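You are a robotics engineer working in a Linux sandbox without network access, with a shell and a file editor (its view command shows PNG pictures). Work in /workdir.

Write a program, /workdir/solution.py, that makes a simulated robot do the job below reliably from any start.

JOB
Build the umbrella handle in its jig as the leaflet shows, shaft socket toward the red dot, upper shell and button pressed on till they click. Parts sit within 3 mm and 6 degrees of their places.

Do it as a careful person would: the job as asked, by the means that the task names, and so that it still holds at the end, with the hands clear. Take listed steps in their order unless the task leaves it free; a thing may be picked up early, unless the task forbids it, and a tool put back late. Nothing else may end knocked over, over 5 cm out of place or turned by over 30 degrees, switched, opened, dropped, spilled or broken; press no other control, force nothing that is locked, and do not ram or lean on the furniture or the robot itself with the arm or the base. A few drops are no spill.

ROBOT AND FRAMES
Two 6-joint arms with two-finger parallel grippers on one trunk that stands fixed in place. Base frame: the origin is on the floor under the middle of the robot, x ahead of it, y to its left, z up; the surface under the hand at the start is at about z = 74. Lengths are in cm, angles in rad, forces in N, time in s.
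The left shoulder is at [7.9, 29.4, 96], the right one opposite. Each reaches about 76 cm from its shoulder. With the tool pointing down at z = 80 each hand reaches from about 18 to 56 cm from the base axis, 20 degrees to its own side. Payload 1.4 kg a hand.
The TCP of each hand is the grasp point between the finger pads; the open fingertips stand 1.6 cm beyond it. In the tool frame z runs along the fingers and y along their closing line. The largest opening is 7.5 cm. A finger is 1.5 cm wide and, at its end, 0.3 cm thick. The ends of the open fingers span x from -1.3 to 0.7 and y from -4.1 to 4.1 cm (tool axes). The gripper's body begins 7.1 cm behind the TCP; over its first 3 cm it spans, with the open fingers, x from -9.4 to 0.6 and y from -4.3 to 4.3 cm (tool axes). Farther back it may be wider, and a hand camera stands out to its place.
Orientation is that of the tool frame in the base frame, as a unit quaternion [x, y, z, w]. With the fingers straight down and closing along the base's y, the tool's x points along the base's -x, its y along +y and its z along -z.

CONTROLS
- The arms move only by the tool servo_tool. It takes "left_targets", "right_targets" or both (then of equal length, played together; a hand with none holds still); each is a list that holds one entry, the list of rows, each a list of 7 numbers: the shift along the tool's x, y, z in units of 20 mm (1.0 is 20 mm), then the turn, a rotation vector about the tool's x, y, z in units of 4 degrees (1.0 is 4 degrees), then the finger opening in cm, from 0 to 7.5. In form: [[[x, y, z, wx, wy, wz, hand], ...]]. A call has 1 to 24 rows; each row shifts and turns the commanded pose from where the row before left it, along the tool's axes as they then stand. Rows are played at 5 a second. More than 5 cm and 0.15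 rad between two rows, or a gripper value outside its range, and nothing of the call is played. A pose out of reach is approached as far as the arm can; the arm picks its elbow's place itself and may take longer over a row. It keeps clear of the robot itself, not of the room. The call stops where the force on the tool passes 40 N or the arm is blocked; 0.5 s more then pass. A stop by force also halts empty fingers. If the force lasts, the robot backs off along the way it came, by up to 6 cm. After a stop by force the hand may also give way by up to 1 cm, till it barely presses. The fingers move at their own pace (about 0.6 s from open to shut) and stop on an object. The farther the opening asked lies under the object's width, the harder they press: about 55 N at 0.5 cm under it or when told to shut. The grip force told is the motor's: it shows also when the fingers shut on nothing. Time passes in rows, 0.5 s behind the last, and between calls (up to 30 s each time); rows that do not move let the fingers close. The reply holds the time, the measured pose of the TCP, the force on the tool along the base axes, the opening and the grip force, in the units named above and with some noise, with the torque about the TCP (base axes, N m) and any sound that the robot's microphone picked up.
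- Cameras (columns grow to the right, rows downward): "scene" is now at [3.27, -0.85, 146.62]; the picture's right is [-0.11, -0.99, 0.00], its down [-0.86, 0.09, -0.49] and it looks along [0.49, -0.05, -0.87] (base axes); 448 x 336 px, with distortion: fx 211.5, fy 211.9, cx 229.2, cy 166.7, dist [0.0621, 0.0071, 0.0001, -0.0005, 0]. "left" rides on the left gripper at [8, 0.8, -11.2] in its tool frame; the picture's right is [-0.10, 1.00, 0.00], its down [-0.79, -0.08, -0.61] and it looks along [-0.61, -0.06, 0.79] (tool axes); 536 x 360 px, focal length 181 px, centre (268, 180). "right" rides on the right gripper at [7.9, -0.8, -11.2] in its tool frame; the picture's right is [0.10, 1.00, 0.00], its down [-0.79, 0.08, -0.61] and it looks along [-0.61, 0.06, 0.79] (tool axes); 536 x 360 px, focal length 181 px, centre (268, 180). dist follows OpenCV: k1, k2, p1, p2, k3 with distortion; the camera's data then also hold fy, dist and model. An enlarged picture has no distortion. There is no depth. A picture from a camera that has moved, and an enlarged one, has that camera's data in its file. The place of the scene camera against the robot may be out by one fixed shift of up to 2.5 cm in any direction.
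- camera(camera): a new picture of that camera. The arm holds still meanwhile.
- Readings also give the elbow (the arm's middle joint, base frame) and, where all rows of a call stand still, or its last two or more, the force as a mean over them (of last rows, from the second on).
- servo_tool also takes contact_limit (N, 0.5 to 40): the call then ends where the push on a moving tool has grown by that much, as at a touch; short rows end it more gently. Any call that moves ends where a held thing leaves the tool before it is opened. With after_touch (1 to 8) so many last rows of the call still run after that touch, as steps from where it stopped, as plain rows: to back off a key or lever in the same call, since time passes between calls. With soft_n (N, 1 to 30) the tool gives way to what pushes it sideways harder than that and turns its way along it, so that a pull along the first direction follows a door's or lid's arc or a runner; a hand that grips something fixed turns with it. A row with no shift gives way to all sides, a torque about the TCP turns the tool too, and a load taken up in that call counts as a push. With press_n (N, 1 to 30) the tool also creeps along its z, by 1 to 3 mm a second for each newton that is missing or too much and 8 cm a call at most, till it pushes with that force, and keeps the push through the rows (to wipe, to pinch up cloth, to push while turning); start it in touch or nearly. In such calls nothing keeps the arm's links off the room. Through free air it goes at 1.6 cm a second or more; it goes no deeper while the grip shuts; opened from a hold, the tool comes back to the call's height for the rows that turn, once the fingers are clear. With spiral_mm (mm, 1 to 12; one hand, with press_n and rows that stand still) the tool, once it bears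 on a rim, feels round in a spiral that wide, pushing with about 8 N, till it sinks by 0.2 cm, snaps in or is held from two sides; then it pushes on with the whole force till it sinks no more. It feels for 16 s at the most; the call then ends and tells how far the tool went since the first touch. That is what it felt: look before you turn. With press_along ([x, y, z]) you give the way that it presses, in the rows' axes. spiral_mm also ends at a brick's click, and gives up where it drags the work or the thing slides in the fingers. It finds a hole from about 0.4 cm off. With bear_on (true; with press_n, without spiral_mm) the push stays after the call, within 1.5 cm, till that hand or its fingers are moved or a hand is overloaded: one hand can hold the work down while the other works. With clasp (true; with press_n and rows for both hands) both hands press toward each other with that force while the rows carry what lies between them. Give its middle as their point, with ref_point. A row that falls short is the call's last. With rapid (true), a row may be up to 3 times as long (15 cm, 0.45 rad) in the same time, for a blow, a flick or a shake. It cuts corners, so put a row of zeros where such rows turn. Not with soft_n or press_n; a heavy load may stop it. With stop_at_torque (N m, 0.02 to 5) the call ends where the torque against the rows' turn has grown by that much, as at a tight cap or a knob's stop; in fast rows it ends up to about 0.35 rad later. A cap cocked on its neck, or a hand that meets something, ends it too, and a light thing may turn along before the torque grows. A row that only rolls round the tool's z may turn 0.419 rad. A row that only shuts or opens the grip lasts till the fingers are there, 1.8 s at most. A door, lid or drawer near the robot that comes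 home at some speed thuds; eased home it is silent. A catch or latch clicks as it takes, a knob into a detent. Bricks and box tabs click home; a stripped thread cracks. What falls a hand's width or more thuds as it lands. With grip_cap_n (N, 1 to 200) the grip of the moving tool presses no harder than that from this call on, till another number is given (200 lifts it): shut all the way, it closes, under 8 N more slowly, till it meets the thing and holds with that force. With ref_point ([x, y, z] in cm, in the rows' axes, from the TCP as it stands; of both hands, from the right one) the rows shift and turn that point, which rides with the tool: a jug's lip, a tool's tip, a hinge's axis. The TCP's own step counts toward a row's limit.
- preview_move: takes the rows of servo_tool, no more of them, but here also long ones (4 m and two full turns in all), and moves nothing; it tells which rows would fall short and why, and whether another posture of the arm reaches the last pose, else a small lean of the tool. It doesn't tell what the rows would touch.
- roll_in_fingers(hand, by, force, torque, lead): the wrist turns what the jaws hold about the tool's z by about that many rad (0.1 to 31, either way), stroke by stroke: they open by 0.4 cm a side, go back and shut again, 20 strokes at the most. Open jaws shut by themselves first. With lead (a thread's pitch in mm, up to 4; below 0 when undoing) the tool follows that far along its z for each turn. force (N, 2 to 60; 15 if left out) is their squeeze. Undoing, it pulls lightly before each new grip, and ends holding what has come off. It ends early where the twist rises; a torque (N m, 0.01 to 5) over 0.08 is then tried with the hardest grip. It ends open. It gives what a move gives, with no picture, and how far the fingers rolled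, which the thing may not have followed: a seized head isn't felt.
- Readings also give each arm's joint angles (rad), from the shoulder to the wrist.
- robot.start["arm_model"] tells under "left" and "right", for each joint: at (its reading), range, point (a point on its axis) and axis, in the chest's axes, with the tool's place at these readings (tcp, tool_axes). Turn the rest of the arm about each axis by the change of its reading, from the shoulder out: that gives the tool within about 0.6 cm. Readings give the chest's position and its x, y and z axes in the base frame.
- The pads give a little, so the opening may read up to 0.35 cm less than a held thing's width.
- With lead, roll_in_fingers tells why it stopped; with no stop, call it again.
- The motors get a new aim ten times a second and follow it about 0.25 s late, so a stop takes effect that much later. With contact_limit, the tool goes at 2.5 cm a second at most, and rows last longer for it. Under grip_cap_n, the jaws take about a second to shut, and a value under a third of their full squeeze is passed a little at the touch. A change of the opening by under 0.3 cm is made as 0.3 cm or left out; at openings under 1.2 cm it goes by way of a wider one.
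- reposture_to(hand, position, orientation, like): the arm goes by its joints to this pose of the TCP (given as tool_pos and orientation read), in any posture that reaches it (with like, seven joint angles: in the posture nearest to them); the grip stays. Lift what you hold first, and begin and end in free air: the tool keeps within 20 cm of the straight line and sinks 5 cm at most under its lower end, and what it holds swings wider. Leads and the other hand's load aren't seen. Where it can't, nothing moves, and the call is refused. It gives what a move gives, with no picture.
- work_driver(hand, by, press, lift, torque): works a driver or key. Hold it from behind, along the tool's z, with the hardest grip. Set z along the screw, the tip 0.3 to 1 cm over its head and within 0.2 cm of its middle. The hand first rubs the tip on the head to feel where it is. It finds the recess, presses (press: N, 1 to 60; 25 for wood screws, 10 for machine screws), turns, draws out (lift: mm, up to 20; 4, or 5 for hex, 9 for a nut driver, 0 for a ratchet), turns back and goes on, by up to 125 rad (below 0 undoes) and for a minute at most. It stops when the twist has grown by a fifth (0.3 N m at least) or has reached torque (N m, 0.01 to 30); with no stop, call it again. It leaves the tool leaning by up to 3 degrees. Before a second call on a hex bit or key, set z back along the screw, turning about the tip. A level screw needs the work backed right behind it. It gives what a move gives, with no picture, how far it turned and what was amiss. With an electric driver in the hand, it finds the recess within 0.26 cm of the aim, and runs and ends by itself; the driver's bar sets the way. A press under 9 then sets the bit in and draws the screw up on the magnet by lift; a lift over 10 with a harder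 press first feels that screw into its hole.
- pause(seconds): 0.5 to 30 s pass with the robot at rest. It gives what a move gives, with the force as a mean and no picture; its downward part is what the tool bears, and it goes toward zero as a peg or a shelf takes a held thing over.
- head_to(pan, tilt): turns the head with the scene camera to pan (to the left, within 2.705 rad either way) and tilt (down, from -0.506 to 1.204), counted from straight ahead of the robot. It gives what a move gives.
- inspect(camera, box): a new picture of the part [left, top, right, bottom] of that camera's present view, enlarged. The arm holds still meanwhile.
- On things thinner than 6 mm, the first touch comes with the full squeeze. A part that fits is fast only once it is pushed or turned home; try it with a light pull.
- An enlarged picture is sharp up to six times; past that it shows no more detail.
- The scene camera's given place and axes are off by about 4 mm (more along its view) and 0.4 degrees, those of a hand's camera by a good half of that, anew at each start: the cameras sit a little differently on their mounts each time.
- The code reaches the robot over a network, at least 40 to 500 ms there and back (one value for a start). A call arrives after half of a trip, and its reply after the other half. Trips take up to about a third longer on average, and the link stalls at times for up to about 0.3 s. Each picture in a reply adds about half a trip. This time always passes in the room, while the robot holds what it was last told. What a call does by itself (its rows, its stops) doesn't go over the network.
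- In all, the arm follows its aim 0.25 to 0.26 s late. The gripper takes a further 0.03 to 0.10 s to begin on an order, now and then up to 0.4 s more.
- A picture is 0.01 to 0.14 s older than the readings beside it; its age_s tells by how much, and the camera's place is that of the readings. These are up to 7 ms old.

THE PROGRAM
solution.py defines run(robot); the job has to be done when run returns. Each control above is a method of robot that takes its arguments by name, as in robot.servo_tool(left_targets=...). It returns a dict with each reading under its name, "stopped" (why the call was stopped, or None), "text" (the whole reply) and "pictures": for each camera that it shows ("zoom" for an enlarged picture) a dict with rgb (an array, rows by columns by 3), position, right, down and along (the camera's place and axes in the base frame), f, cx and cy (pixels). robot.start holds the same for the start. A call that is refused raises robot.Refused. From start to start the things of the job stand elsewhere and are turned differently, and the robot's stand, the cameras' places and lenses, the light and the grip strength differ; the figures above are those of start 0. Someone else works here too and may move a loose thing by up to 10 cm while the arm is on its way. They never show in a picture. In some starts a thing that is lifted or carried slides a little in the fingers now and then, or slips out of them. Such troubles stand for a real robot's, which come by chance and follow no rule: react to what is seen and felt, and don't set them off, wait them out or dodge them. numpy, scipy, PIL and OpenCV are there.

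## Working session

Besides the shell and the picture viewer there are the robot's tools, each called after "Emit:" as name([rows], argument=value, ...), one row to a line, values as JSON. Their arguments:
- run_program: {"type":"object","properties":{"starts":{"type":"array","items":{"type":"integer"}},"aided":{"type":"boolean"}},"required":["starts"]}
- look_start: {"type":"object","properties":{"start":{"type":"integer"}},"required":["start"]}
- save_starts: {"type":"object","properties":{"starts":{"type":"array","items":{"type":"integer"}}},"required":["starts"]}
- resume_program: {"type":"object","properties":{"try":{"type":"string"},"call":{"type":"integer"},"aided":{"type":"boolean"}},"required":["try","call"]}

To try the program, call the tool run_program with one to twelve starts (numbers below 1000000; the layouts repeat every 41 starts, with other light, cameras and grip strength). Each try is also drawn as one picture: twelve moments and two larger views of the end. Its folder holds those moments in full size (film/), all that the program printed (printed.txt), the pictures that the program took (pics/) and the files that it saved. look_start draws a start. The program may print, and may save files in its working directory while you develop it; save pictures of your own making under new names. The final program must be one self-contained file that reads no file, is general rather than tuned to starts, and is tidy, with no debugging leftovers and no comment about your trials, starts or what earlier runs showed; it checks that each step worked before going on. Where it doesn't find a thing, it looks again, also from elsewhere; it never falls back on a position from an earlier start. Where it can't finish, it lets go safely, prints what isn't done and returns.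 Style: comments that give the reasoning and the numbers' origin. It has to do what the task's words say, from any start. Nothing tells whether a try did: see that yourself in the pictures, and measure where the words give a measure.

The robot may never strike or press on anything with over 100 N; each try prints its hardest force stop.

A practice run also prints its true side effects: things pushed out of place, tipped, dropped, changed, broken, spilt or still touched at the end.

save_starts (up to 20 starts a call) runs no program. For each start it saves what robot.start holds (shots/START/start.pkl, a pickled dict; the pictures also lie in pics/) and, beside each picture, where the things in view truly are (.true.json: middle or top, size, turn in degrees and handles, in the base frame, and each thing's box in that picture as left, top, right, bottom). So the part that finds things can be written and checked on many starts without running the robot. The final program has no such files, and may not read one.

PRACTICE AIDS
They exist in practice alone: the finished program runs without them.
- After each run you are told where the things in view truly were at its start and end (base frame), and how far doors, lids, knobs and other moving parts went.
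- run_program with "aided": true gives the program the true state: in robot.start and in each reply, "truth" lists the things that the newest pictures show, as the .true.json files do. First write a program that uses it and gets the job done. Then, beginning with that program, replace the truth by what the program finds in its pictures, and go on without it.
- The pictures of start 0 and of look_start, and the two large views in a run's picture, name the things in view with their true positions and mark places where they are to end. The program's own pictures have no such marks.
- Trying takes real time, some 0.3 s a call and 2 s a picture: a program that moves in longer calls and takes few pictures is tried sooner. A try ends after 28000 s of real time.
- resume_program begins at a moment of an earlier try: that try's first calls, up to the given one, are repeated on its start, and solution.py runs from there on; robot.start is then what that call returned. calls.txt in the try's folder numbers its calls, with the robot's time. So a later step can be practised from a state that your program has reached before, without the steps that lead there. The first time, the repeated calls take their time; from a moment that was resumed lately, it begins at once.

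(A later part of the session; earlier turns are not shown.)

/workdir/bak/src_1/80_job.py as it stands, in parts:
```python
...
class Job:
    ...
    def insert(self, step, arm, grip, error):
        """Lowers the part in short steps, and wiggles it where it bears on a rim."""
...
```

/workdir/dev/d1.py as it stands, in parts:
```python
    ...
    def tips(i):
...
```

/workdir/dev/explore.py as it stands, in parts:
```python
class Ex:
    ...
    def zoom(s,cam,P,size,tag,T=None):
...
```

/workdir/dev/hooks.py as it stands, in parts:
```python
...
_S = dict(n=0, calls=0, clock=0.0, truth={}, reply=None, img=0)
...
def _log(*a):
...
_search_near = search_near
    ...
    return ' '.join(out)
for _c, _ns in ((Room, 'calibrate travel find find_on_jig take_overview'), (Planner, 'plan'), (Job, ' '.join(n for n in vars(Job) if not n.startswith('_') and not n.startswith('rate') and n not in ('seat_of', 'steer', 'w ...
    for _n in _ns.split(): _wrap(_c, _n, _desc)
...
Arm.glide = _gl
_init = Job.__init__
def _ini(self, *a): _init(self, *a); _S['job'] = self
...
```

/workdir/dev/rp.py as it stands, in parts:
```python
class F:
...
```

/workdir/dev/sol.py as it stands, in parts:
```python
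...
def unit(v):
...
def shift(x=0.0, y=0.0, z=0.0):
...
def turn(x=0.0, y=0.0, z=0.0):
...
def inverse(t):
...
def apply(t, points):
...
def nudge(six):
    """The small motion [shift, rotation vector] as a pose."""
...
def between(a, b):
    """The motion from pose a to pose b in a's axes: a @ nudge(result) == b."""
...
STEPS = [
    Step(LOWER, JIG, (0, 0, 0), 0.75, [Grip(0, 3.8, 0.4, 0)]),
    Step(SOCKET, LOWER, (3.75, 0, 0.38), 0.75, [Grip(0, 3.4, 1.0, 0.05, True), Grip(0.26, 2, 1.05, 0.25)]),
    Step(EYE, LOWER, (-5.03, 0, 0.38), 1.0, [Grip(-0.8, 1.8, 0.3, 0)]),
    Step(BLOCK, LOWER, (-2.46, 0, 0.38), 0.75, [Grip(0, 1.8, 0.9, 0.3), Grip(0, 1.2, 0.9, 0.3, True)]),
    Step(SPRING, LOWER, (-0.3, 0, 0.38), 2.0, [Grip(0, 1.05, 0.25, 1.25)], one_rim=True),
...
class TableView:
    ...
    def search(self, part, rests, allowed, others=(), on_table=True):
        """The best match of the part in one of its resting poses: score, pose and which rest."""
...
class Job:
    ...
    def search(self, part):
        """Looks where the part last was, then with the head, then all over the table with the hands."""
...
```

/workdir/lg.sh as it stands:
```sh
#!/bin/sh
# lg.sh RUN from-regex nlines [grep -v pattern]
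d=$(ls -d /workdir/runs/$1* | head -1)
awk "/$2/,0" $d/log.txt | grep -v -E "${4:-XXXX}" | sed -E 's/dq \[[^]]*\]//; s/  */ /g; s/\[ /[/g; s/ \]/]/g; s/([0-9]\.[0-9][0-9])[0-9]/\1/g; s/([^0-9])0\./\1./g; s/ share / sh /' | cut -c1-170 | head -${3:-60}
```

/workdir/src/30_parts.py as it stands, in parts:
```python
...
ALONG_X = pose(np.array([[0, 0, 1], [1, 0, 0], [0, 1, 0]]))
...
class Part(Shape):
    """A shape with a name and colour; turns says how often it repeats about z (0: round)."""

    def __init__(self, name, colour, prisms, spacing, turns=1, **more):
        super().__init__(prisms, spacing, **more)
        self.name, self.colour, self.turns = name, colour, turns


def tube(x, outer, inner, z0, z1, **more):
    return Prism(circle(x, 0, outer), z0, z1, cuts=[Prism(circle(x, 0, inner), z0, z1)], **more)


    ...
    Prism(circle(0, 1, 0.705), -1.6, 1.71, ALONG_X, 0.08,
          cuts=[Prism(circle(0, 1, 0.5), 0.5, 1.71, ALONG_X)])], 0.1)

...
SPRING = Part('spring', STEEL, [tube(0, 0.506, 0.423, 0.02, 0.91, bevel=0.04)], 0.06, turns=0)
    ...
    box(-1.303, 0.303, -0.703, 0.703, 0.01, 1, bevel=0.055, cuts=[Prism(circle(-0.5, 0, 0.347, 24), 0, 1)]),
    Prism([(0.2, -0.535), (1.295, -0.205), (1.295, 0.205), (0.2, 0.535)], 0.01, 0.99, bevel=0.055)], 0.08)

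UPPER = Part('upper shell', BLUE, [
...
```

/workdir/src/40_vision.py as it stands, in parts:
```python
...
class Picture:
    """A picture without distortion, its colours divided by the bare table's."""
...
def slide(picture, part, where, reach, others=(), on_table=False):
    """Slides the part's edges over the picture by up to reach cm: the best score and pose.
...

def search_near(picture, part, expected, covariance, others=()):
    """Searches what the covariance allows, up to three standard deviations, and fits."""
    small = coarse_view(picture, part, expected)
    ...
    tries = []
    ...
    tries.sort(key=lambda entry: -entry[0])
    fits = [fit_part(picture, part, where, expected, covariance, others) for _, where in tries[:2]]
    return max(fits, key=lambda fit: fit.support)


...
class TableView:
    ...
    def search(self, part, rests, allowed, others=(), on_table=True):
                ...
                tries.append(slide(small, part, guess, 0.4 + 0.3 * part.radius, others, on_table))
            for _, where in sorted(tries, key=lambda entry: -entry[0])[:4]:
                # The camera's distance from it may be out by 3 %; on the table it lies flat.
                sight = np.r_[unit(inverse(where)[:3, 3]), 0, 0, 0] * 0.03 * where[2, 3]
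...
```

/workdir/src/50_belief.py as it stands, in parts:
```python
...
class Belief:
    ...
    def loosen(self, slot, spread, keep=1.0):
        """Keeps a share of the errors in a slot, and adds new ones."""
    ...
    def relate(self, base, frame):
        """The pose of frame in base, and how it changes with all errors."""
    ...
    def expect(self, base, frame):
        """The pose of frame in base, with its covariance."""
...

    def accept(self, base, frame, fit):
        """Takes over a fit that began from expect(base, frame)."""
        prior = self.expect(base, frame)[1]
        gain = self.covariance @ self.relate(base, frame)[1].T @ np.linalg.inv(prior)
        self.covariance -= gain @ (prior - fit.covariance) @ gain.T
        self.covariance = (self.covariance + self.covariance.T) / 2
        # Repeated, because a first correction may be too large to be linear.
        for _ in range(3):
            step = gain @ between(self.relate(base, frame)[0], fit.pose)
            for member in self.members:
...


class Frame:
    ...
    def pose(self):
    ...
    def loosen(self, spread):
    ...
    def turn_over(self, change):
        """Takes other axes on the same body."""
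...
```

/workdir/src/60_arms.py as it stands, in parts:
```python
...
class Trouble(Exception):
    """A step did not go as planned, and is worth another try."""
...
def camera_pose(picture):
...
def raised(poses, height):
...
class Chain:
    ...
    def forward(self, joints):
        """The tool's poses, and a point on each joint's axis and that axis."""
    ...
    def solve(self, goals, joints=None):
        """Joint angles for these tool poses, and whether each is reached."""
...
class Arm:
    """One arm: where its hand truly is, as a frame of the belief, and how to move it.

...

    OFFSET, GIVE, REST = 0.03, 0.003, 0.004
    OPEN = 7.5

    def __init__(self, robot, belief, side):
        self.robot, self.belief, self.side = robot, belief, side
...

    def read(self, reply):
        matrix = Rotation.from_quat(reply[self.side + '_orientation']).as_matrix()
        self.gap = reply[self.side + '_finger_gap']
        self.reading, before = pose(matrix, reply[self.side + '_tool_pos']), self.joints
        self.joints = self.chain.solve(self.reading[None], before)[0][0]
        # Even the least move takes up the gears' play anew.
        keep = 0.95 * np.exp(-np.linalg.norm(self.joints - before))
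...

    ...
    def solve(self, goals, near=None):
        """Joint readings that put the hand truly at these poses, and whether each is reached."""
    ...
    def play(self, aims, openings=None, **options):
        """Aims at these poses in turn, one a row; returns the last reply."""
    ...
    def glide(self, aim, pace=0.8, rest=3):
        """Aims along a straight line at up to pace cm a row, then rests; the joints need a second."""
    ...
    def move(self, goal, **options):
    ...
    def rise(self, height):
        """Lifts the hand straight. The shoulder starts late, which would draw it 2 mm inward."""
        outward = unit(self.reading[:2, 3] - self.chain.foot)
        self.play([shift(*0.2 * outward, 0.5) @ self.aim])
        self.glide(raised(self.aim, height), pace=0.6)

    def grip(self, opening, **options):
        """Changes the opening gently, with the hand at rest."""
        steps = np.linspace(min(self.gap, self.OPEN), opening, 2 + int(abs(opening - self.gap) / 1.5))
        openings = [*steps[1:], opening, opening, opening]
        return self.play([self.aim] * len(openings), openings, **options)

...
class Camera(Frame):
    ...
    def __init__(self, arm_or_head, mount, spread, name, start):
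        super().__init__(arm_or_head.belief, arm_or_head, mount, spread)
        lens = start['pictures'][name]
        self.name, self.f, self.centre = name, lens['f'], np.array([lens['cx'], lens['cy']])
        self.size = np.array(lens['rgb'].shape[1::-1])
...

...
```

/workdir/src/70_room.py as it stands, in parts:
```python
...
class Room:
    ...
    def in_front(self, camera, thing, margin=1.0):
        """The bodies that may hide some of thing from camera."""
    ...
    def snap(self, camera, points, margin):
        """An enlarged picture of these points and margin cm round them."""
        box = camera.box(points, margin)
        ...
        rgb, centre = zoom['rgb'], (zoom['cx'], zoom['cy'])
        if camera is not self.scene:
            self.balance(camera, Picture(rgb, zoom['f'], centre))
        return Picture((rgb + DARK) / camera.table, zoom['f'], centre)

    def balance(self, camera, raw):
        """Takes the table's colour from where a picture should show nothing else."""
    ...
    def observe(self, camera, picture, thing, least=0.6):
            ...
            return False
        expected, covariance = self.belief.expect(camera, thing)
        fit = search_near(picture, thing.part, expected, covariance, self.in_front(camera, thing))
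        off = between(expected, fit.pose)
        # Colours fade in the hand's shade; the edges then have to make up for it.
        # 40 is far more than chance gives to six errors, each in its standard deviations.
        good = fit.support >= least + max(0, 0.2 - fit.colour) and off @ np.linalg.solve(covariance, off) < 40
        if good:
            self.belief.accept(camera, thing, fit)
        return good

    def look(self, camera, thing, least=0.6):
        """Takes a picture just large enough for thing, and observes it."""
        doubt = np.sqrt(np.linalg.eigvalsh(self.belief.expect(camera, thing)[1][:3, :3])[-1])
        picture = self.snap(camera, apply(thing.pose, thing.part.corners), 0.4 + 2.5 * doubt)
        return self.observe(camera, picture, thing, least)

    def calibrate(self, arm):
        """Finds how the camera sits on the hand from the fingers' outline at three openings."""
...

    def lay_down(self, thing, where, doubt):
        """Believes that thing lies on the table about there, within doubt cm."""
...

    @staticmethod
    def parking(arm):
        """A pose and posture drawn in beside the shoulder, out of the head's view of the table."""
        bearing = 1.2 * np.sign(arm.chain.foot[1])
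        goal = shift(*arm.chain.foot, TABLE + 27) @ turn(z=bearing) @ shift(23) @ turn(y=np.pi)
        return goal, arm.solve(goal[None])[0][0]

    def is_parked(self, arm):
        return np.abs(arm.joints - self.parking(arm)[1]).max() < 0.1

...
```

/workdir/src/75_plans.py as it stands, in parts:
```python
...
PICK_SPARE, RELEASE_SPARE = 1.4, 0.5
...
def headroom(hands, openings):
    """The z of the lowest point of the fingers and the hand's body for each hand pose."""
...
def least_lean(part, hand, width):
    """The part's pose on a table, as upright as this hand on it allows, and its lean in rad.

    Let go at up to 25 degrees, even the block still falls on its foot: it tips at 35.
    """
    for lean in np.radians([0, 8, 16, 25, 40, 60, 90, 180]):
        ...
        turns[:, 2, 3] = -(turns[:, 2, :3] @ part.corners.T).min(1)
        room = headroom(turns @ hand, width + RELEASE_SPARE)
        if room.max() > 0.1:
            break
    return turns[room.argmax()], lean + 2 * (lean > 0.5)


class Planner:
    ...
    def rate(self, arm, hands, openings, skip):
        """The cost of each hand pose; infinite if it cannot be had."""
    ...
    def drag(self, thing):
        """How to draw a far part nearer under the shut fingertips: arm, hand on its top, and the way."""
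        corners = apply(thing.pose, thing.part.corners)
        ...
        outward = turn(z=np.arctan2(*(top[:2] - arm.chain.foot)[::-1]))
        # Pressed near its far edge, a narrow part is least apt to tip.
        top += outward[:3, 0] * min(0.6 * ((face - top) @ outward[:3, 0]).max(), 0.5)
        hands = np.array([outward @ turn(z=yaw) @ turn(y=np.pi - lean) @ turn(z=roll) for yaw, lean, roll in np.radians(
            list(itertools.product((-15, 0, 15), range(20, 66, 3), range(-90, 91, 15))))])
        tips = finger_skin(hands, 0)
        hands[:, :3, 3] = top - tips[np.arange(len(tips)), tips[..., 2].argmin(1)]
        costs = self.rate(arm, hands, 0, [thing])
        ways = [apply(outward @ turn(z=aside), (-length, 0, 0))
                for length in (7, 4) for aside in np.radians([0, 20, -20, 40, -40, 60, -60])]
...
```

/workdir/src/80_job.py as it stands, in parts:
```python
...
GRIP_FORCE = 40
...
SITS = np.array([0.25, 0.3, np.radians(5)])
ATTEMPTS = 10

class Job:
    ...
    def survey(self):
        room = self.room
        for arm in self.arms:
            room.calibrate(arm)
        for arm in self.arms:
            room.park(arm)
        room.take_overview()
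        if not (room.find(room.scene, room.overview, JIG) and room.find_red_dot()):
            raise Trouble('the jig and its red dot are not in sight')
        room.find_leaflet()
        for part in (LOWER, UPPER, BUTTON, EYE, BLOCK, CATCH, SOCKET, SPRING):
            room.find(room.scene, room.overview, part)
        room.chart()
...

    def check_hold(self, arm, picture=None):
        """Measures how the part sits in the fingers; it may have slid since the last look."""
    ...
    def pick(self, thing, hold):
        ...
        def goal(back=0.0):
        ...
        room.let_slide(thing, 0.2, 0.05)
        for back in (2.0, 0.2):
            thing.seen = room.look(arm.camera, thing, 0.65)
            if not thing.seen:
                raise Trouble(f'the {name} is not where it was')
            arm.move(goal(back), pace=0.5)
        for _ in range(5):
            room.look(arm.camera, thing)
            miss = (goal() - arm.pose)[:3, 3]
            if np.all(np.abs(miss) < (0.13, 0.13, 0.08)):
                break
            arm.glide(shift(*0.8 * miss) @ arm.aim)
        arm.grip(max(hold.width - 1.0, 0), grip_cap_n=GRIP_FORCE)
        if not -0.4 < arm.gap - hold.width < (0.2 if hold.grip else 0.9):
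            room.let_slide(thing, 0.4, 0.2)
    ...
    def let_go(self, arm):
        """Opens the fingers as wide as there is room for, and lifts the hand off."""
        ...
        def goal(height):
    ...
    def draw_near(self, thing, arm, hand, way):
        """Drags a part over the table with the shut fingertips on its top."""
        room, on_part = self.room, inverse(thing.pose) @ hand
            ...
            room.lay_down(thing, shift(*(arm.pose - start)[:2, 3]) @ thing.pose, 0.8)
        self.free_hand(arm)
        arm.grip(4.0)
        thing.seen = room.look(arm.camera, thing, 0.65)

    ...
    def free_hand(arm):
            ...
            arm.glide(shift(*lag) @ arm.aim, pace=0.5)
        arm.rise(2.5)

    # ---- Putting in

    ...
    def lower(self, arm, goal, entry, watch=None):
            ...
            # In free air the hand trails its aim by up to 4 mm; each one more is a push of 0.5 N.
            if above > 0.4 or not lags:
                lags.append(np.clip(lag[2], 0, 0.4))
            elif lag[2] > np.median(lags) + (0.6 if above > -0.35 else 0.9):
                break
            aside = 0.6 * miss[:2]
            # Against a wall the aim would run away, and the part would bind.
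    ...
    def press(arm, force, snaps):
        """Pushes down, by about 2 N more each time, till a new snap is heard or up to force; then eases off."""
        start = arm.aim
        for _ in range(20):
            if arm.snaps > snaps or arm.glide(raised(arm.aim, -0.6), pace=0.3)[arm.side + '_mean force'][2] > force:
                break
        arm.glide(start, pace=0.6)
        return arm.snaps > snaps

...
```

```bash
cd /workdir && ./lg.sh 028_start2 '>> place spring' 200 'watch rel|servo_tool|travel|#' | sed -E 's/gl l \[[^]]*\]//; s/gap [0-9.]*//' | cut -c1-125 | head -75
```

```text
[292 590.2] >> place spring left
[297 601.6]  r-a [.04 .16 .56] F [-1.12, .79, .62]  rel [-.07 .14 3.27] [.4 -.5 45.1]
[299 604.9]  r-a [-.11 .15 .26] F [-3.36, 2.72, .12]  rel [-.11 -.00 3.31] [1.5 -.7 43.3]
[301 607.4]  r-a [-.03 .07 .35] F [-3.1, 2.36, .35]  rel [.07 -.03 3.17] [.6 -.5 43.4]
[303 609.9]  r-a [-.06 .12 .34] F [-1.99, 1.58, .4]  rel [-.03 .03 2.94] [.6 -.4 44.3]
[305 612.5]  r-a [-.1 .18 .23] F [-2.75, 2.46, .33]  rel [-.08 .03 2.64] [.3 -.2 44.5]
[307 615.0]  r-a [.02 .12 .5] F [-4.09, 2.93, .53]  rel [.09 .03 2.72] [. -.4 44.7]
[309 617.5]  r-a [.08 .07 .68] F [.51, -1.02, 1.94]  rel [.12 .02 2.67] [-.1 -.5 44.4]
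[311 620.0]  r-a [.12 .07 .88] F [-2.6, 1.97, 1.76]  rel [.07 .03 2.65] [-. -.2 44.6]
[313 622.5]  r-a [.18 .02 1.08] F [-2.65, 1.37, 2.53]  rel [.12 .02 2.65] [-.1 -.5 44.7]
[315 625.0]  r-a [.24 -.04 1.29] F [-.97, .76, 2.75]  rel [.13 .02 2.66] [.2 -.7 45.]
[317 627.5]  r-a [.33 -.02 1.49] F [-2.18, 1.39, 3.34]  rel [.10 .10 2.65] [. -.7 45.2]
[319 629.9]  r-a [.41 -.07 1.71] F [-3.24, 2.25, 3.32]  rel [.13 .05 2.67] [.1 -.3 45.1]
[321 632.4]  r-a [.53 -.09 1.92] F [1.17, -2.0, 4.99]  rel [.15 .09 2.66] [.2 -.4 45.1]
[323 634.8]  r-a [.54 -.11 2.12] F [.12, -1.08, 5.76]  rel [.13 .09 2.64] [.4 -.4 45.1]
[325 637.3]  r-a [.53 -.14 2.3] F [-2.46, 1.07, 6.08]  rel [.13 .07 2.62] [.4 -.6 44.7]
[327 639.8]  r-a [.55 -.16 2.51] F [-1.25, .13, 6.36]  rel [.14 .10 2.65] [.4 -.5 44.7]
[329 642.3]  r-a [.55 -.18 2.7] F [-2.82, 1.33, 6.84]  rel [.13 .10 2.63] [.3 -.4 45.]
[331 644.9]  r-a [.43 -.11 1.88] F [-1.93, 1.13, 4.83]  rel [-.01 .07 1.61] [-.2 .4 44.9]
[331 644.9] << lower .37
[334 649.3]  r-a [.15 .13 -.01] F [-.47, .47, -.82]  rel [-.21 .17 1.8] [.1 1. 44.9]
[337 652.9]  r-a [.18 .12 -.28] F [1.77, -1.01, -.63]  rel [.02 .11 2.07] [.4 -.4 44.9]
[339 655.3]  r-a [.25 .24 -.26] F [1.89, -1.23, -.71]  rel [-.06 .14 1.99] [.1 -.3 44.9]
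[341 657.8]  r-a [.34 .36 -.25] F [2.53, -1.21, -.46]  rel [-.05 .15 1.98] [-.2 -.2 44.9]
[343 660.2]  r-a [.4 .49 -.2] F [1.43, .18, -1.0]  rel [-.06 .13 2.02] [-.2 -.3 45.3]
[345 662.6]  r-a [.43 .49 -.02] F [-1.08, 2.56, .21]  rel [-.00 .01 2.2] [-.2 -.4 45.5]
[347 665.3]  r-a [.44 .55 .24] F [.54, 1.2, .24]  rel [-.04 .01 2.25] [.1 -.2 45.4]
[349 667.7]  r-a [.54 .47 .51] F [1.65, -.23, .63]  rel [.06 .01 2.33] [.1 -.3 45.4]
[351 670.1]  r-a [.58 .54 .5] F [3.72, -.99, .42]  rel [.00 .02 2.02] [.4 -.4 45.]
[353 672.6]  r-a [.56 .54 .69] F [-1.5, 2.9, .28]  rel [-.02 .05 2.02] [.3 -.3 45.2]
[355 675.1]  r-a [.6 .53 .81] F [-1.45, 2.21, .91]  rel [.02 .08 1.96] [.2 -.3 45.2]
[357 677.6]  r-a [.59 .53 .97] F [-.44, 1.99, .97]  rel [.02 .07 1.93] [.3 -.4 45.2]
[358 677.6] << lower 1.06
[361 682.7]  r-a [.32 .49 .41] F [-2.6, 2.96, .04]  rel [.06 -.12 2.79] [.1 .1 45.3]
[364 686.7]  r-a [.17 .24 -.08] F [3.55, -3.05, -.26]  rel [-.05 .13 2.59] [.2 -.2 45.2]
[366 689.2]  r-a [.24 .31 .09] F [.22, .95, -.19]  rel [-.02 .05 2.50] [.3 -.4 45.1]
[368 691.8]  r-a [.29 .36 .24] F [.8, .16, .42]  rel [-.02 .02 2.42] [.2 -.4 44.9]
[370 694.2]  r-a [.34 .41 .41] F [1.92, -.28, .72]  rel [-.02 .02 2.36] [.4 -.5 45.]
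[372 696.7]  r-a [.44 .49 .32] F [3.06, -1.35, .34]  rel [-.00 .07 2.27] [.5 -.2 44.8]
[374 699.3]  r-a [.48 .56 .31] F [.65, .7, .44]  rel [-.02 .03 2.27] [.4 -.4 44.8]
[376 701.8]  r-a [.44 .49 .4] F [-1.57, 2.53, -.03]  rel [-.04 -.07 2.37] [.2 -.2 44.9]
[378 704.2]  r-a [.51 .56 .4] F [-.53, 1.85, .03]  rel [-.01 .03 2.41] [.2 -.5 44.9]
[380 706.8]  r-a [.5 .53 .62] F [.08, 1.81, .32]  rel [.00 .01 2.41] [-.1 -.3 44.8]
[382 709.2]  r-a [.58 .52 .81] F [-2.25, 3.49, .3]  rel [.00 .03 2.37] [-. -.3 45.1]
[384 711.7]  r-a [.62 .55 .87] F [-.55, 2.21, 1.2]  rel [.01 .09 2.22] [.2 -.3 45.]
[386 714.2]  r-a [.65 .59 .88] F [.36, 1.57, 1.08]  rel [.00 .10 1.99] [.4 -.2 45.]
[388 716.8]  r-a [.72 .61 .99] F [.18, 1.74, .91]  rel [.04 .14 1.88] [.5 -.3 45.]
[390 719.2]  r-a [.73 .65 1.02] F [1.12, 1.35, 1.12]  rel [.01 .12 1.68] [.6 -.4 45.]
[390 719.2] << lower .47
[393 723.3]  r-a [.4 .63 -.32] F [1.51, -.1, -.8]  rel [-.02 -.11 2.33] [.6 .5 44.7]
[396 728.3]  r-a [.15 .19 -.19] F [3.17, -2.05, -.4]  rel [-.01 .13 2.18] [-.1 -.5 44.7]
[398 730.8]  r-a [.15 .19 .18] F [-2.15, 3.17, .5]  rel [-.01 .02 2.36] [-.3 -.6 45.6]
[400 733.4]  r-a [.18 .23 .35] F [1.09, .02, .24]  rel [.00 .05 2.34] [-.1 -.4 45.4]
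[402 735.9]  r-a [.21 .28 .38] F [1.24, -.34, .5]  rel [-.01 .06 2.12] [.2 -.4 45.9]
[404 738.4]  r-a [.22 .31 .56] F [-1.24, 2.53, .83]  rel [-.02 .04 2.05] [. -.2 45.6]
[406 740.9]  r-a [.31 .29 .64] F [.52, .47, .25]  rel [.07 .05 1.90] [.3 . 45.2]
[408 743.5]  r-a [.34 .29 .71] F [.69, .29, .86]  rel [.04 .03 1.71] [.1 .1 45.2]
[410 746.0]  r-a [.41 .32 .78] F [1.12, .4, 1.12]  rel [.04 .09 1.55] [.2 . 45.2]
[412 748.5]  r-a [.45 .39 .91] F [.04, .64, 1.95]  rel [-.01 .08 1.39] [.1 .3 45.3]
[412 748.5] << lower .47
[415 752.9]  r-a [.27 .46 -.3] F [1.4, -.68, -.67]  rel [.00 .03 2.17] [.1 1.2 45.1]
[418 756.8]  r-a [.24 .24 .01] F [2.52, -1.59, -.38]  rel [-.03 -.05 2.13] [.2 -.4 45.2]
[420 759.3]  r-a [.36 .37 .11] F [3.01, -1.81, .11]  rel [-.04 -.06 1.98] [.2 -.8 45.2]
[422 761.8]  r-a [.48 .5 .31] F [.5, .85, .49]  rel [-.03 -.07 1.97] [. -.8 45.3]
[424 764.3]  r-a [.6 .6 .55] F [1.79, .58, .48]  rel [-.01 -.08 2.01] [-.1 -.8 45.5]
[426 766.7]  r-a [.57 .55 .74] F [-1.61, 3.05, .54]  rel [-.00 -.08 2.02] [.4 -.5 45.2]
[428 769.2]  r-a [.62 .51 .72] F [1.39, .2, .41]  rel [.08 -.04 1.83] [.4 -.5 45.]
[430 771.6]  r-a [.6 .52 .7] F [-2.08, 3.92, .96]  rel [.02 -.04 1.81] [.2 -.1 45.]
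[432 774.2]  r-a [.6 .52 .7] F [-1.04, 1.85, .77]  rel [.03 -.02 1.83] [.3 -.1 45.1]
[434 776.6]  r-a [.6 .51 .9] F [.42, .91, 1.33]  rel [.04 -.02 1.83] [.4 -.1 45.2]
[436 779.0]  r-a [.6 .51 .88] F [.92, .94, .84]  rel [.03 -.01 1.82] [.3 .2 45.]
[438 781.4]  r-a [.72 .61 .82] F [3.18, -1.22, 1.25]  rel [.06 .16 1.57] [.4 -.5 45.3]
[440 783.9]  r-a [.74 .63 .8] F [3.23, -1.03, 1.21]  rel [.01 .06 1.42] [. -.2 45.3]
[442 786.3]  r-a [.74 .63 .99] F [1.91, -.29, 2.09]  rel [.01 .06 1.39] [. -.3 45.2]
[444 788.7]  r-a [.73 .63 1.17] F [-1.03, 2.41, 2.59]  rel [-.00 .07 1.37] [.2 -.2 44.9]
```

```bash
cd /workdir && python - <<'E'
import glob,re,collections,numpy as np
st=collections.defaultdict(list); bad=[]
for f in sorted(glob.glob('runs/02[678]_*/log.txt')):
    inpick=False;k=0
    for l in open(f):
        if '>> pick' in l: inpick=True;k=0
        if 'grip_cap_n' in l or '>> recover' in l: inpick=False
        m=re.search(r'#(\d+) (left|right) +(.+?) +(ok|BAD) +sup ([\d.]+) col ([\d.]+) share ([\d.]+) chi +([\d.]+)',l)
        if m and inpick:
            k+=1; st[m[3],min(k,3)].append(float(m[5]))
            if m[4]=='BAD' and 'start37' not in f: bad.append((f[5:16],m[1],m[3],k,m[5],m[6],m[7],m[8]))
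for k in sorted(st): print(k,len(st[k]),np.percentile(st[k],[0,10,50]).round(2))
for b in bad: print(*b)
E
```

```text
('button', 1) 11 [0.   0.72 0.91]
('button', 2) 10 [0.73 0.79 0.92]
('button', 3) 32 [0.77 0.84 0.92]
('catch', 1) 47 [0.   0.93 0.98]
('catch', 2) 46 [0.77 0.9  0.96]
('catch', 3) 169 [0.81 0.87 0.93]
('lock block', 1) 22 [0.01 0.8  0.94]
('lock block', 2) 20 [0.82 0.86 0.95]
('lock block', 3) 60 [0.79 0.84 0.93]
('lower shell', 1) 24 [0.02 0.87 0.9 ]
('lower shell', 2) 23 [0.83 0.85 0.89]
('lower shell', 3) 65 [0.81 0.84 0.87]
('shaft socket', 1) 22 [0.75 0.87 0.94]
('shaft socket', 2) 22 [0.73 0.86 0.94]
('shaft socket', 3) 69 [0.25 0.28 0.91]
('spring', 1) 16 [0.69 0.74 0.83]
('spring', 2) 16 [0.72 0.74 0.8 ]
('spring', 3) 55 [0.67 0.71 0.8 ]
('strap eye', 1) 25 [0.85 0.87 0.89]
('strap eye', 2) 25 [0.84 0.85 0.88]
('strap eye', 3) 83 [0.74 0.82 0.88]
('upper shell', 1) 16 [0.76 0.81 0.92]
('upper shell', 2) 16 [0.75 0.78 0.9 ]
('upper shell', 3) 49 [0.76 0.79 0.89]
026_start0/ 129 lock block 1 0.67 0.00 1.00 7.2
027_start5/ 118 lock block 1 0.01 0.10 1.00 0.0
027_start5/ 182 catch 3 0.94 0.18 1.00 0.6
027_start5/ 183 catch 4 0.94 0.11 1.00 0.5
027_start5/ 184 catch 5 0.93 0.13 1.00 0.4
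027_start8/ 239 catch 4 0.88 0.19 1.00 0.2
027_start8/ 240 catch 5 0.92 0.18 1.00 0.2
028_start1/ 013 lower shell 1 0.02 0.04 1.00 0.5
028_start17 308 button 1 0.00 0.07 1.00 0.0
028_start3/ 179 catch 1 0.00 0.20 1.00 0.6
```

```bash
cd /workdir && cat dev/rp.py && cat > tmp/e.py <<'E'
import sys; sys.path.insert(0,'dev')
from rp import F
r=F('60_arms.py')
r('''    OFFSET, GIVE, REST = 0.03, 0.003, 0.004
''','''    OFFSET, GIVE, REST = 0.03, 0.003, 0.004
    # N m for each rad that a motor trails its aim, as the force readings tell.
    STIFFNESS = np.array([80, 80, 80, 12, 12, 12])
''')
r('''    def read(self, reply):
        matrix = Rotation.from_quat(reply[self.side + '_orientation']).as_matrix()
        self.gap = reply[self.side + '_finger_gap']
        self.reading, before = pose(matrix, reply[self.side + '_tool_pos']), self.joints
        self.joints = self.chain.solve(self.reading[None], before)[0][0]
''','''    def note(self, reading):
        self.reading, self.joints = reading, self.chain.solve(reading[None], self.joints)[0][0]

    def read(self, reply):
        matrix = Rotation.from_quat(reply[self.side + '_orientation']).as_matrix()
        self.gap, before = reply[self.side + '_finger_gap'], self.joints
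        self.note(pose(matrix, reply[self.side + '_tool_pos']))
''')
r('''        """Lifts the hand straight. The shoulder starts late, which would draw it 2 mm inward."""
        outward = unit(self.reading[:2, 3] - self.chain.foot)
        self.play([shift(*0.2 * outward, 0.5) @ self.aim])
        self.glide(raised(self.aim, height), pace=0.6)
''','''        """Takes off any push and lifts the hand straight."""
        # The shoulder starts late, which would draw the hand 2 mm inward.
        outward = unit(self.reading[:2, 3] - self.chain.foot)
        self.glide(shift(*0.2 * outward, 0.4) @ self.reading, rest=0)
        self.glide(raised(self.aim, height), pace=0.6)

    def bearing_down(self, joints, push):
        """The aim with which the fingertips push straight down from this posture, with push N.

        An aim straight below them would also push sideways, up to as hard.
        """
        tool, points, axes = (each[0] for each in self.chain.forward(joints[None]))
        torques = np.sum(axes * np.cross(apply(tool, (0, 0, 1.4)) - points, (0, 0, -0.01 * push)), 1)
        aimed = np.clip(joints + torques / self.STIFFNESS, self.chain.low + 0.03, self.chain.high - 0.03)
        return self.chain.forward(aimed[None])[0][0]
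''')
r('''        """Changes the opening gently, with the hand at rest."""
''','''        """Changes the opening gently. The aim goes to where the hand is, so that it stays there."""
''')
r('''self.play([self.aim] * len(openings), openings, **options)''','''self.play([raised(self.reading, 0.15)] * len(openings), openings, **options)''')
r('''        lens = start['pictures'][name]
''','''        lens, self.mount = start['pictures'][name], mount
''')

r=F('70_room.py')
r('''        if camera is not self.scene:
            self.balance(camera, Picture(rgb, zoom['f'], centre))
''','''        # The arm may have crept on since its last readings.
        camera.parent.note(camera_pose(zoom) @ inverse(camera.mount))
        self.balance(camera, Picture(rgb, zoom['f'], centre))
''')
r('''"""An enlarged picture of these points and margin cm round them."""''','''"""A hand camera's enlarged picture of these points and margin cm round them."""''')
r('''        expected, covariance = self.belief.expect(camera, thing)
        fit = search_near(picture, thing.part, expected, covariance, self.in_front(camera, thing))
        off = between(expected, fit.pose)
        # Colours fade in the hand's shade; the edges then have to make up for it.
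        # 40 is far more than chance gives to six errors, each in its standard deviations.
        good = fit.support >= least + max(0, 0.2 - fit.colour) and off @ np.linalg.solve(covariance, off) < 40
        if good:
            self.belief.accept(camera, thing, fit)
        return good
''','''        expected, covariance = self.belief.expect(camera, thing)
        # A coil looks larger or smaller than its tube, so its size tells nothing of its distance.
        sight = np.r_[inverse(expected)[:3, 3] - thing.part.middle, 0, 0, 0] * 0.15 * (thing.part is SPRING)
        slack = np.outer(sight, sight)
        fit = search_near(picture, thing.part, expected, covariance, slack, self.in_front(camera, thing))
        off = between(expected, fit.pose)
        # Colours fade in the hand's shade; the edges then have to make up for it.
        # 40 is far more than chance gives to six errors, each in its standard deviations.
        good = (fit.support >= least + max(0, 0.2 - fit.colour)
                and off @ np.linalg.solve(covariance + slack, off) < 40)
        if good:
            self.belief.accept(camera, thing, fit, slack)
        return good
''')
r('''    def calibrate(self, arm):''','''    def is_reversed(self, camera, thing):
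        """Whether a part that was just seen fits better end for end; it is then believed so."""
        part = thing.part
        if part.turns != 1:
            return False
        picture = self.snap(camera, apply(thing.pose, np.vstack([part.corners, apply(part.twin, part.corners)])), 0.6)
        seen, others = inverse(camera.pose) @ thing.pose, self.in_front(camera, thing)
        straight, twin = (fit_part(picture, part, where, where, np.diag(np.repeat([0.2, 0.03], 3)) ** 2, others)
                          for where in (seen, seen @ part.twin))
        if twin.support > straight.support + 0.03:
            thing.turn_over(part.twin)
            return True
        return False

    def calibrate(self, arm):''')

r=F('50_belief.py')
r('''    def accept(self, base, frame, fit):
        """Takes over a fit that began from expect(base, frame)."""
        prior = self.expect(base, frame)[1]
        gain = self.covariance @ self.relate(base, frame)[1].T @ np.linalg.inv(prior)
        self.covariance -= gain @ (prior - fit.covariance) @ gain.T
        self.covariance = (self.covariance + self.covariance.T) / 2
''','''    def accept(self, base, frame, fit, slack=0.0):
        """Takes over a fit that began from expect(base, frame), its covariance widened by slack."""
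        expected, prior = self.expect(base, frame)
        gain = self.covariance @ self.relate(base, frame)[1].T @ np.linalg.inv(prior)
        share = prior @ np.linalg.inv(prior + slack)
        target = expected @ nudge(share @ between(expected, fit.pose))
        self.covariance -= gain @ share @ (prior + slack - fit.covariance) @ (gain @ share).T
        self.covariance = (self.covariance + self.covariance.T) / 2
''')
r('''between(self.relate(base, frame)[0], fit.pose)''','''between(self.relate(base, frame)[0], target)''')

r=F('40_vision.py')
r('''def search_near(picture, part, expected, covariance, others=()):
    """Searches what the covariance allows, up to three standard deviations, and fits."""''',
'''def search_near(picture, part, expected, covariance, slack, others):
    """Searches what the covariance allows, up to three standard deviations, and fits with slack added."""''')
r('''fit_part(picture, part, where, expected, covariance, others) for _, where in tries[:2]]''','''fit_part(picture, part, where, expected, covariance + slack, others) for _, where in tries[:2]]''')
r('''            for _, where in sorted(tries, key=lambda entry: -entry[0])[:4]:
''','''            starts = [where for _, where in sorted(tries, key=lambda entry: -entry[0])[:4]]
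            for where in starts + [where @ part.twin for where in starts[:2] if part.turns == 1]:
''')

r=F('30_parts.py')
r('''    """A shape with a name and colour; turns says how often it repeats about z (0: round)."""

    def __init__(self, name, colour, prisms, spacing, turns=1, **more):
        super().__init__(prisms, spacing, **more)
        self.name, self.colour, self.turns = name, colour, turns
''','''    """A shape with a name and colour; turns says how often it repeats about z (0: round).

    Turned end for end about x = pivot, it is most easily mistaken for itself.
    """

    def __init__(self, name, colour, prisms, spacing, turns=1, pivot=0.0, **more):
        super().__init__(prisms, spacing, **more)
        self.name, self.colour, self.turns = name, colour, turns
        self.twin = shift(2 * pivot) @ turn(z=np.pi)
''')
r('''0.5, 1.71, ALONG_X)])], 0.1)''','''0.5, 1.71, ALONG_X)])], 0.1, pivot=-0.62)''')
r('''0.01, 0.99, bevel=0.055)], 0.08)''','''0.01, 0.99, bevel=0.055)],
    0.08, pivot=-0.5)''')

r=F('75_plans.py')
r('''    """The part's pose on a table, as upright as this hand on it allows, and its lean in rad.

    Let go at up to 25 degrees, even the block still falls on its foot: it tips at 35.
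    """''','''    """The part's pose over a table, as upright and low as this hand on it allows, and how awkward that is.

    Let go at up to 25 degrees, even the block still falls on its foot: it tips at 35.
    """''')
r('''        room = headroom(turns @ hand, width + RELEASE_SPARE)
        if room.max() > 0.1:
            break
    return turns[room.argmax()], lean + 2 * (lean > 0.5)
''','''        drops = np.maximum(0, 0.1 - headroom(turns @ hand, width + RELEASE_SPARE))
        if drops.min() <= 0.6 * (lean == 0):
            break
    return raised(turns[drops.argmin()], drops.min()), lean + 2 * (lean > 0.5) + 0.5 * drops.min()
''')
r('''        """How to draw a far part nearer under the shut fingertips: arm, hand on its top, and the way."""''',
'''        """How to draw a far part nearer with the shut fingertips: arm, hand at its top, and the way."""''')
r('''        # Pressed near its far edge, a narrow part is least apt to tip.
        top += outward[:3, 0] * min(0.6 * ((face - top) @ outward[:3, 0]).max(), 0.5)
''','''        edge = ((face - top) @ outward[:3, 0]).max()
''')
r('''        hands[:, :3, 3] = top - tips[np.arange(len(tips)), tips[..., 2].argmin(1)]
        costs = self.rate(arm, hands, 0, [thing])
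''','''        lowest = tips[np.arange(len(tips)), tips[..., 2].argmin(1)]
        # Past the far edge the tips hook the part; on its top they slip by half of the way.
        for reach in (edge + 0.8, edge + 0.3, 0.6 * edge, 0):
            hands[:, :3, 3] = top + reach * outward[:3, 0] - lowest
            costs = self.rate(arm, hands, 0, [thing])
            if np.isfinite(costs.min()):
                break
''')

r=F('80_job.py')
r('ATTEMPTS = 10','ATTEMPTS = 15')
r('''        for back in (2.0, 0.2):
            thing.seen = room.look(arm.camera, thing, 0.65)
            if not thing.seen:
                raise Trouble(f'the {name} is not where it was')
            arm.move(goal(back), pace=0.5)
        for _ in range(5):
            room.look(arm.camera, thing)
''','''        self.sight(arm, thing, 0.65)
        if room.is_reversed(arm.camera, thing):
            raise Trouble(f'the {name} lies the other way round')
        arm.move(goal(2.0), pace=0.5)
        self.sight(arm, thing, 0.65)
        arm.move(goal(0.2), pace=0.5)
        for _ in range(5):
            self.sight(arm, thing, 0.55)
''')
r('''    def check_hold(self, arm, picture=None):''','''    def sight(self, arm, thing, least):
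        """Measures a part on the table, which the hand may have brushed."""
        if not self.room.look(arm.camera, thing, least):
            thing.loosen(np.repeat((0.25, 0.05), 3))
            thing.seen = self.room.look(arm.camera, thing, 0.7)
            if not thing.seen:
                raise Trouble(f'the {thing.part.name} is not where it was')

    def check_hold(self, arm, picture=None):''')
r('''        """Drags a part over the table with the shut fingertips on its top."""''','''        """Drags a part over the table with the shut fingertips."""''')
r('''        thing.seen = room.look(arm.camera, thing, 0.65)
        if not thing.seen:
            raise Trouble(f'the {thing.part.name} is not where it was')
        arm.grip(0, grip_cap_n=GRIP_FORCE)
        arm.move(raised(thing.pose @ on_part, 1.0), pace=0.5)
        if self.lower(arm, lambda: raised(thing.pose @ on_part, -0.9), 0.9, lambda: room.look(arm.camera, thing)):
            start = arm.pose
            # The arm sags less as it draws in, so the aim sinks to keep up the push.
            arm.glide(shift(*way[:2], -0.4) @ arm.aim, pace=0.3)
            room.lay_down(thing, shift(*(arm.pose - start)[:2, 3]) @ thing.pose, 0.8)
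        self.free_hand(arm)
''','''        self.sight(arm, thing, 0.65)
        arm.grip(0, grip_cap_n=GRIP_FORCE)
        arm.move(raised(thing.pose @ on_part, 1.0), pace=0.5)
        self.lower(arm, lambda: raised(thing.pose @ on_part, -0.7), 0.7, lambda: room.look(arm.camera, thing))
        start = arm.pose
        # The arm sags less as it draws in, so the aim sinks to keep up the push.
        arm.glide(shift(*way[:2], -0.3) @ arm.aim, pace=0.3)
        room.lay_down(thing, shift(*(arm.pose - start)[:2, 3]) @ thing.pose, 0.8)
        arm.rise(3.0)
''')
r('''    @staticmethod
    def free_hand(arm):
        """Takes off whatever push the hand exerts, and lifts it clear."""
        lag = (arm.reading - arm.aim)[:3, 3]
        if np.linalg.norm(lag) > 0.8:
            arm.glide(shift(*lag) @ arm.aim, pace=0.5)
        arm.rise(2.5)

''','')
r('''        self.free_hand(arm)
        arm.grip(4.0)
        return clicked''','''        arm.rise(2.5)
        arm.grip(4.0)
        return clicked''')
r('''                self.free_hand(arm)
''','''                arm.rise(2.5)
''')
r('''            if above > 0.4 or not lags:
                lags.append(np.clip(lag[2], 0, 0.4))
            elif lag[2] > np.median(lags) + (0.6 if above > -0.35 else 0.9):
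                break
''','''            if above > 0.4 or not lags:
                lags.append(np.clip(lag[2], 0, 0.4))
            if lag[2] > np.median(lags) + (1.2 if above > 0.4 else 0.6 if above > -0.35 else 0.9):
                break
''')
r('''        """Pushes down, by about 2 N more each time, till a new snap is heard or up to force; then eases off."""
        start = arm.aim
        for _ in range(20):
            if arm.snaps > snaps or arm.glide(raised(arm.aim, -0.6), pace=0.3)[arm.side + '_mean force'][2] > force:
                break
        arm.glide(start, pace=0.6)
''','''        """Pushes down, by 2 N more each time, till a new snap is heard or up to force; then eases off."""
        start, joints = arm.reading, arm.joints
        for push in np.arange(2, 1.4 * force, 2):
            moved = (arm.reading - start)[:3, 3]
            # A snap takes 0.2 cm and the arm bends by 0.025 cm a newton; more means that the fingers slide.
            if arm.snaps > snaps or np.linalg.norm(moved[:2]) > 0.45 or -moved[2] > 0.6 + 0.025 * push:
                break
            if arm.glide(arm.bearing_down(joints, push), pace=0.4)[arm.side + '_mean force'][2] > force:
                break
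        arm.glide(start, pace=0.6)
''')
r('''        for arm in self.arms:
            if arm.held:
                self.recover(next(step for step in STEPS if step.part is arm.held.part))
''','''        for arm in self.arms:
            try:
                if arm.held:
                    self.recover(next(step for step in STEPS if step.part is arm.held.part))
            except Trouble:
                # With nowhere better to go, the part is let down where it is till it touches.
                bottom = raised(arm.pose, self.room.level - arm.pose[2, 3])
                self.lower(arm, lambda: bottom, 0)
                self.let_go(arm)
''')
E
python tmp/e.py && python - <<'E'
s=open('/workdir/dev/hooks.py').read()
s=s.replace('''def search_near(picture, part, expected, covariance, others=()):
    fit = _search_near(picture, part, expected, covariance, others); _S['fit'] = (fit, expected, covariance, others); return fit''','''def search_near(picture, part, expected, covariance, slack, others=()):
    fit = _search_near(picture, part, expected, covariance, slack, others); _S['fit'] = (fit, expected, covariance + slack, others); return fit''')
s=s.replace("'calibrate travel find find_on_jig take_overview'","'calibrate travel find find_on_jig take_overview is_reversed'").replace("'free_hand', ","'sight', ")
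s=s.replace('''_init = Job.__init__''','''_grip = Arm.grip
def _gr(self, opening, **k):
    a = self.reading; r = _grip(self, opening, **k); _log(' grip', round(opening, 2), 'gap', self.gap, 'moved', (self.reading - a)[:3, 3]); return r
Arm.grip = _gr
_snap = Room.snap
def _sn(self, camera, *a):
    b = camera.parent.reading; r = _snap(self, camera, *a); d = between(b, camera.parent.reading)
    if np.linalg.norm(d[:3]) > 0.05 or np.linalg.norm(d[3:]) > 0.005: _log(' crept', d[:3], np.degrees(d[3:]).round(2))
    return r
Room.snap = _sn
_fit_part = fit_part
def fit_part(*a, **k):
    f = _fit_part(*a, **k)
    if _sys._getframe(1).f_code.co_name == '<genexpr>' and _sys._getframe(2).f_code.co_name == 'is_reversed': _log('   way', a[1].name, round(f.support, 2))
    return f
_init = Job.__init__''')
open('/workdir/dev/hooks.py','w').write(s)
E
./mk.sh; grep -n "free_hand\|snap(" src/*.py
```

```text
class F:
    def __init__(s,p): s.p='/workdir/src/'+p; s.s=open(s.p).read()
    def __call__(s,a,b):
        assert s.s.count(a)==1,(a,s.s.count(a)); s.s=s.s.replace(a,b); open(s.p,'w').write(s.s)
2291 lines
src/70_room.py:77:    def snap(self, camera, points, margin):
src/70_room.py:124:        picture = self.snap(camera, apply(thing.pose, thing.part.corners), 0.4 + 2.5 * doubt)
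src/70_room.py:132:        picture = self.snap(camera, apply(thing.pose, np.vstack([part.corners, apply(part.twin, part.corners)])), 0.6)
src/70_room.py:147:            picture = self.snap(arm.camera, apply(arm.pose, tips), 1.2)
src/80_job.py:55:        picture = room.snap(arm.camera, target + np.c_[circle(0, 0, reach, 8), np.zeros(8)], 1)
src/80_job.py:60:            return room.find_on_jig(arm.camera, room.snap(arm.camera, apply(jig.pose, JIG.corners), 0.5), part)
src/80_job.py:107:        picture = room.snap(arm.camera, points, 0.4)
```

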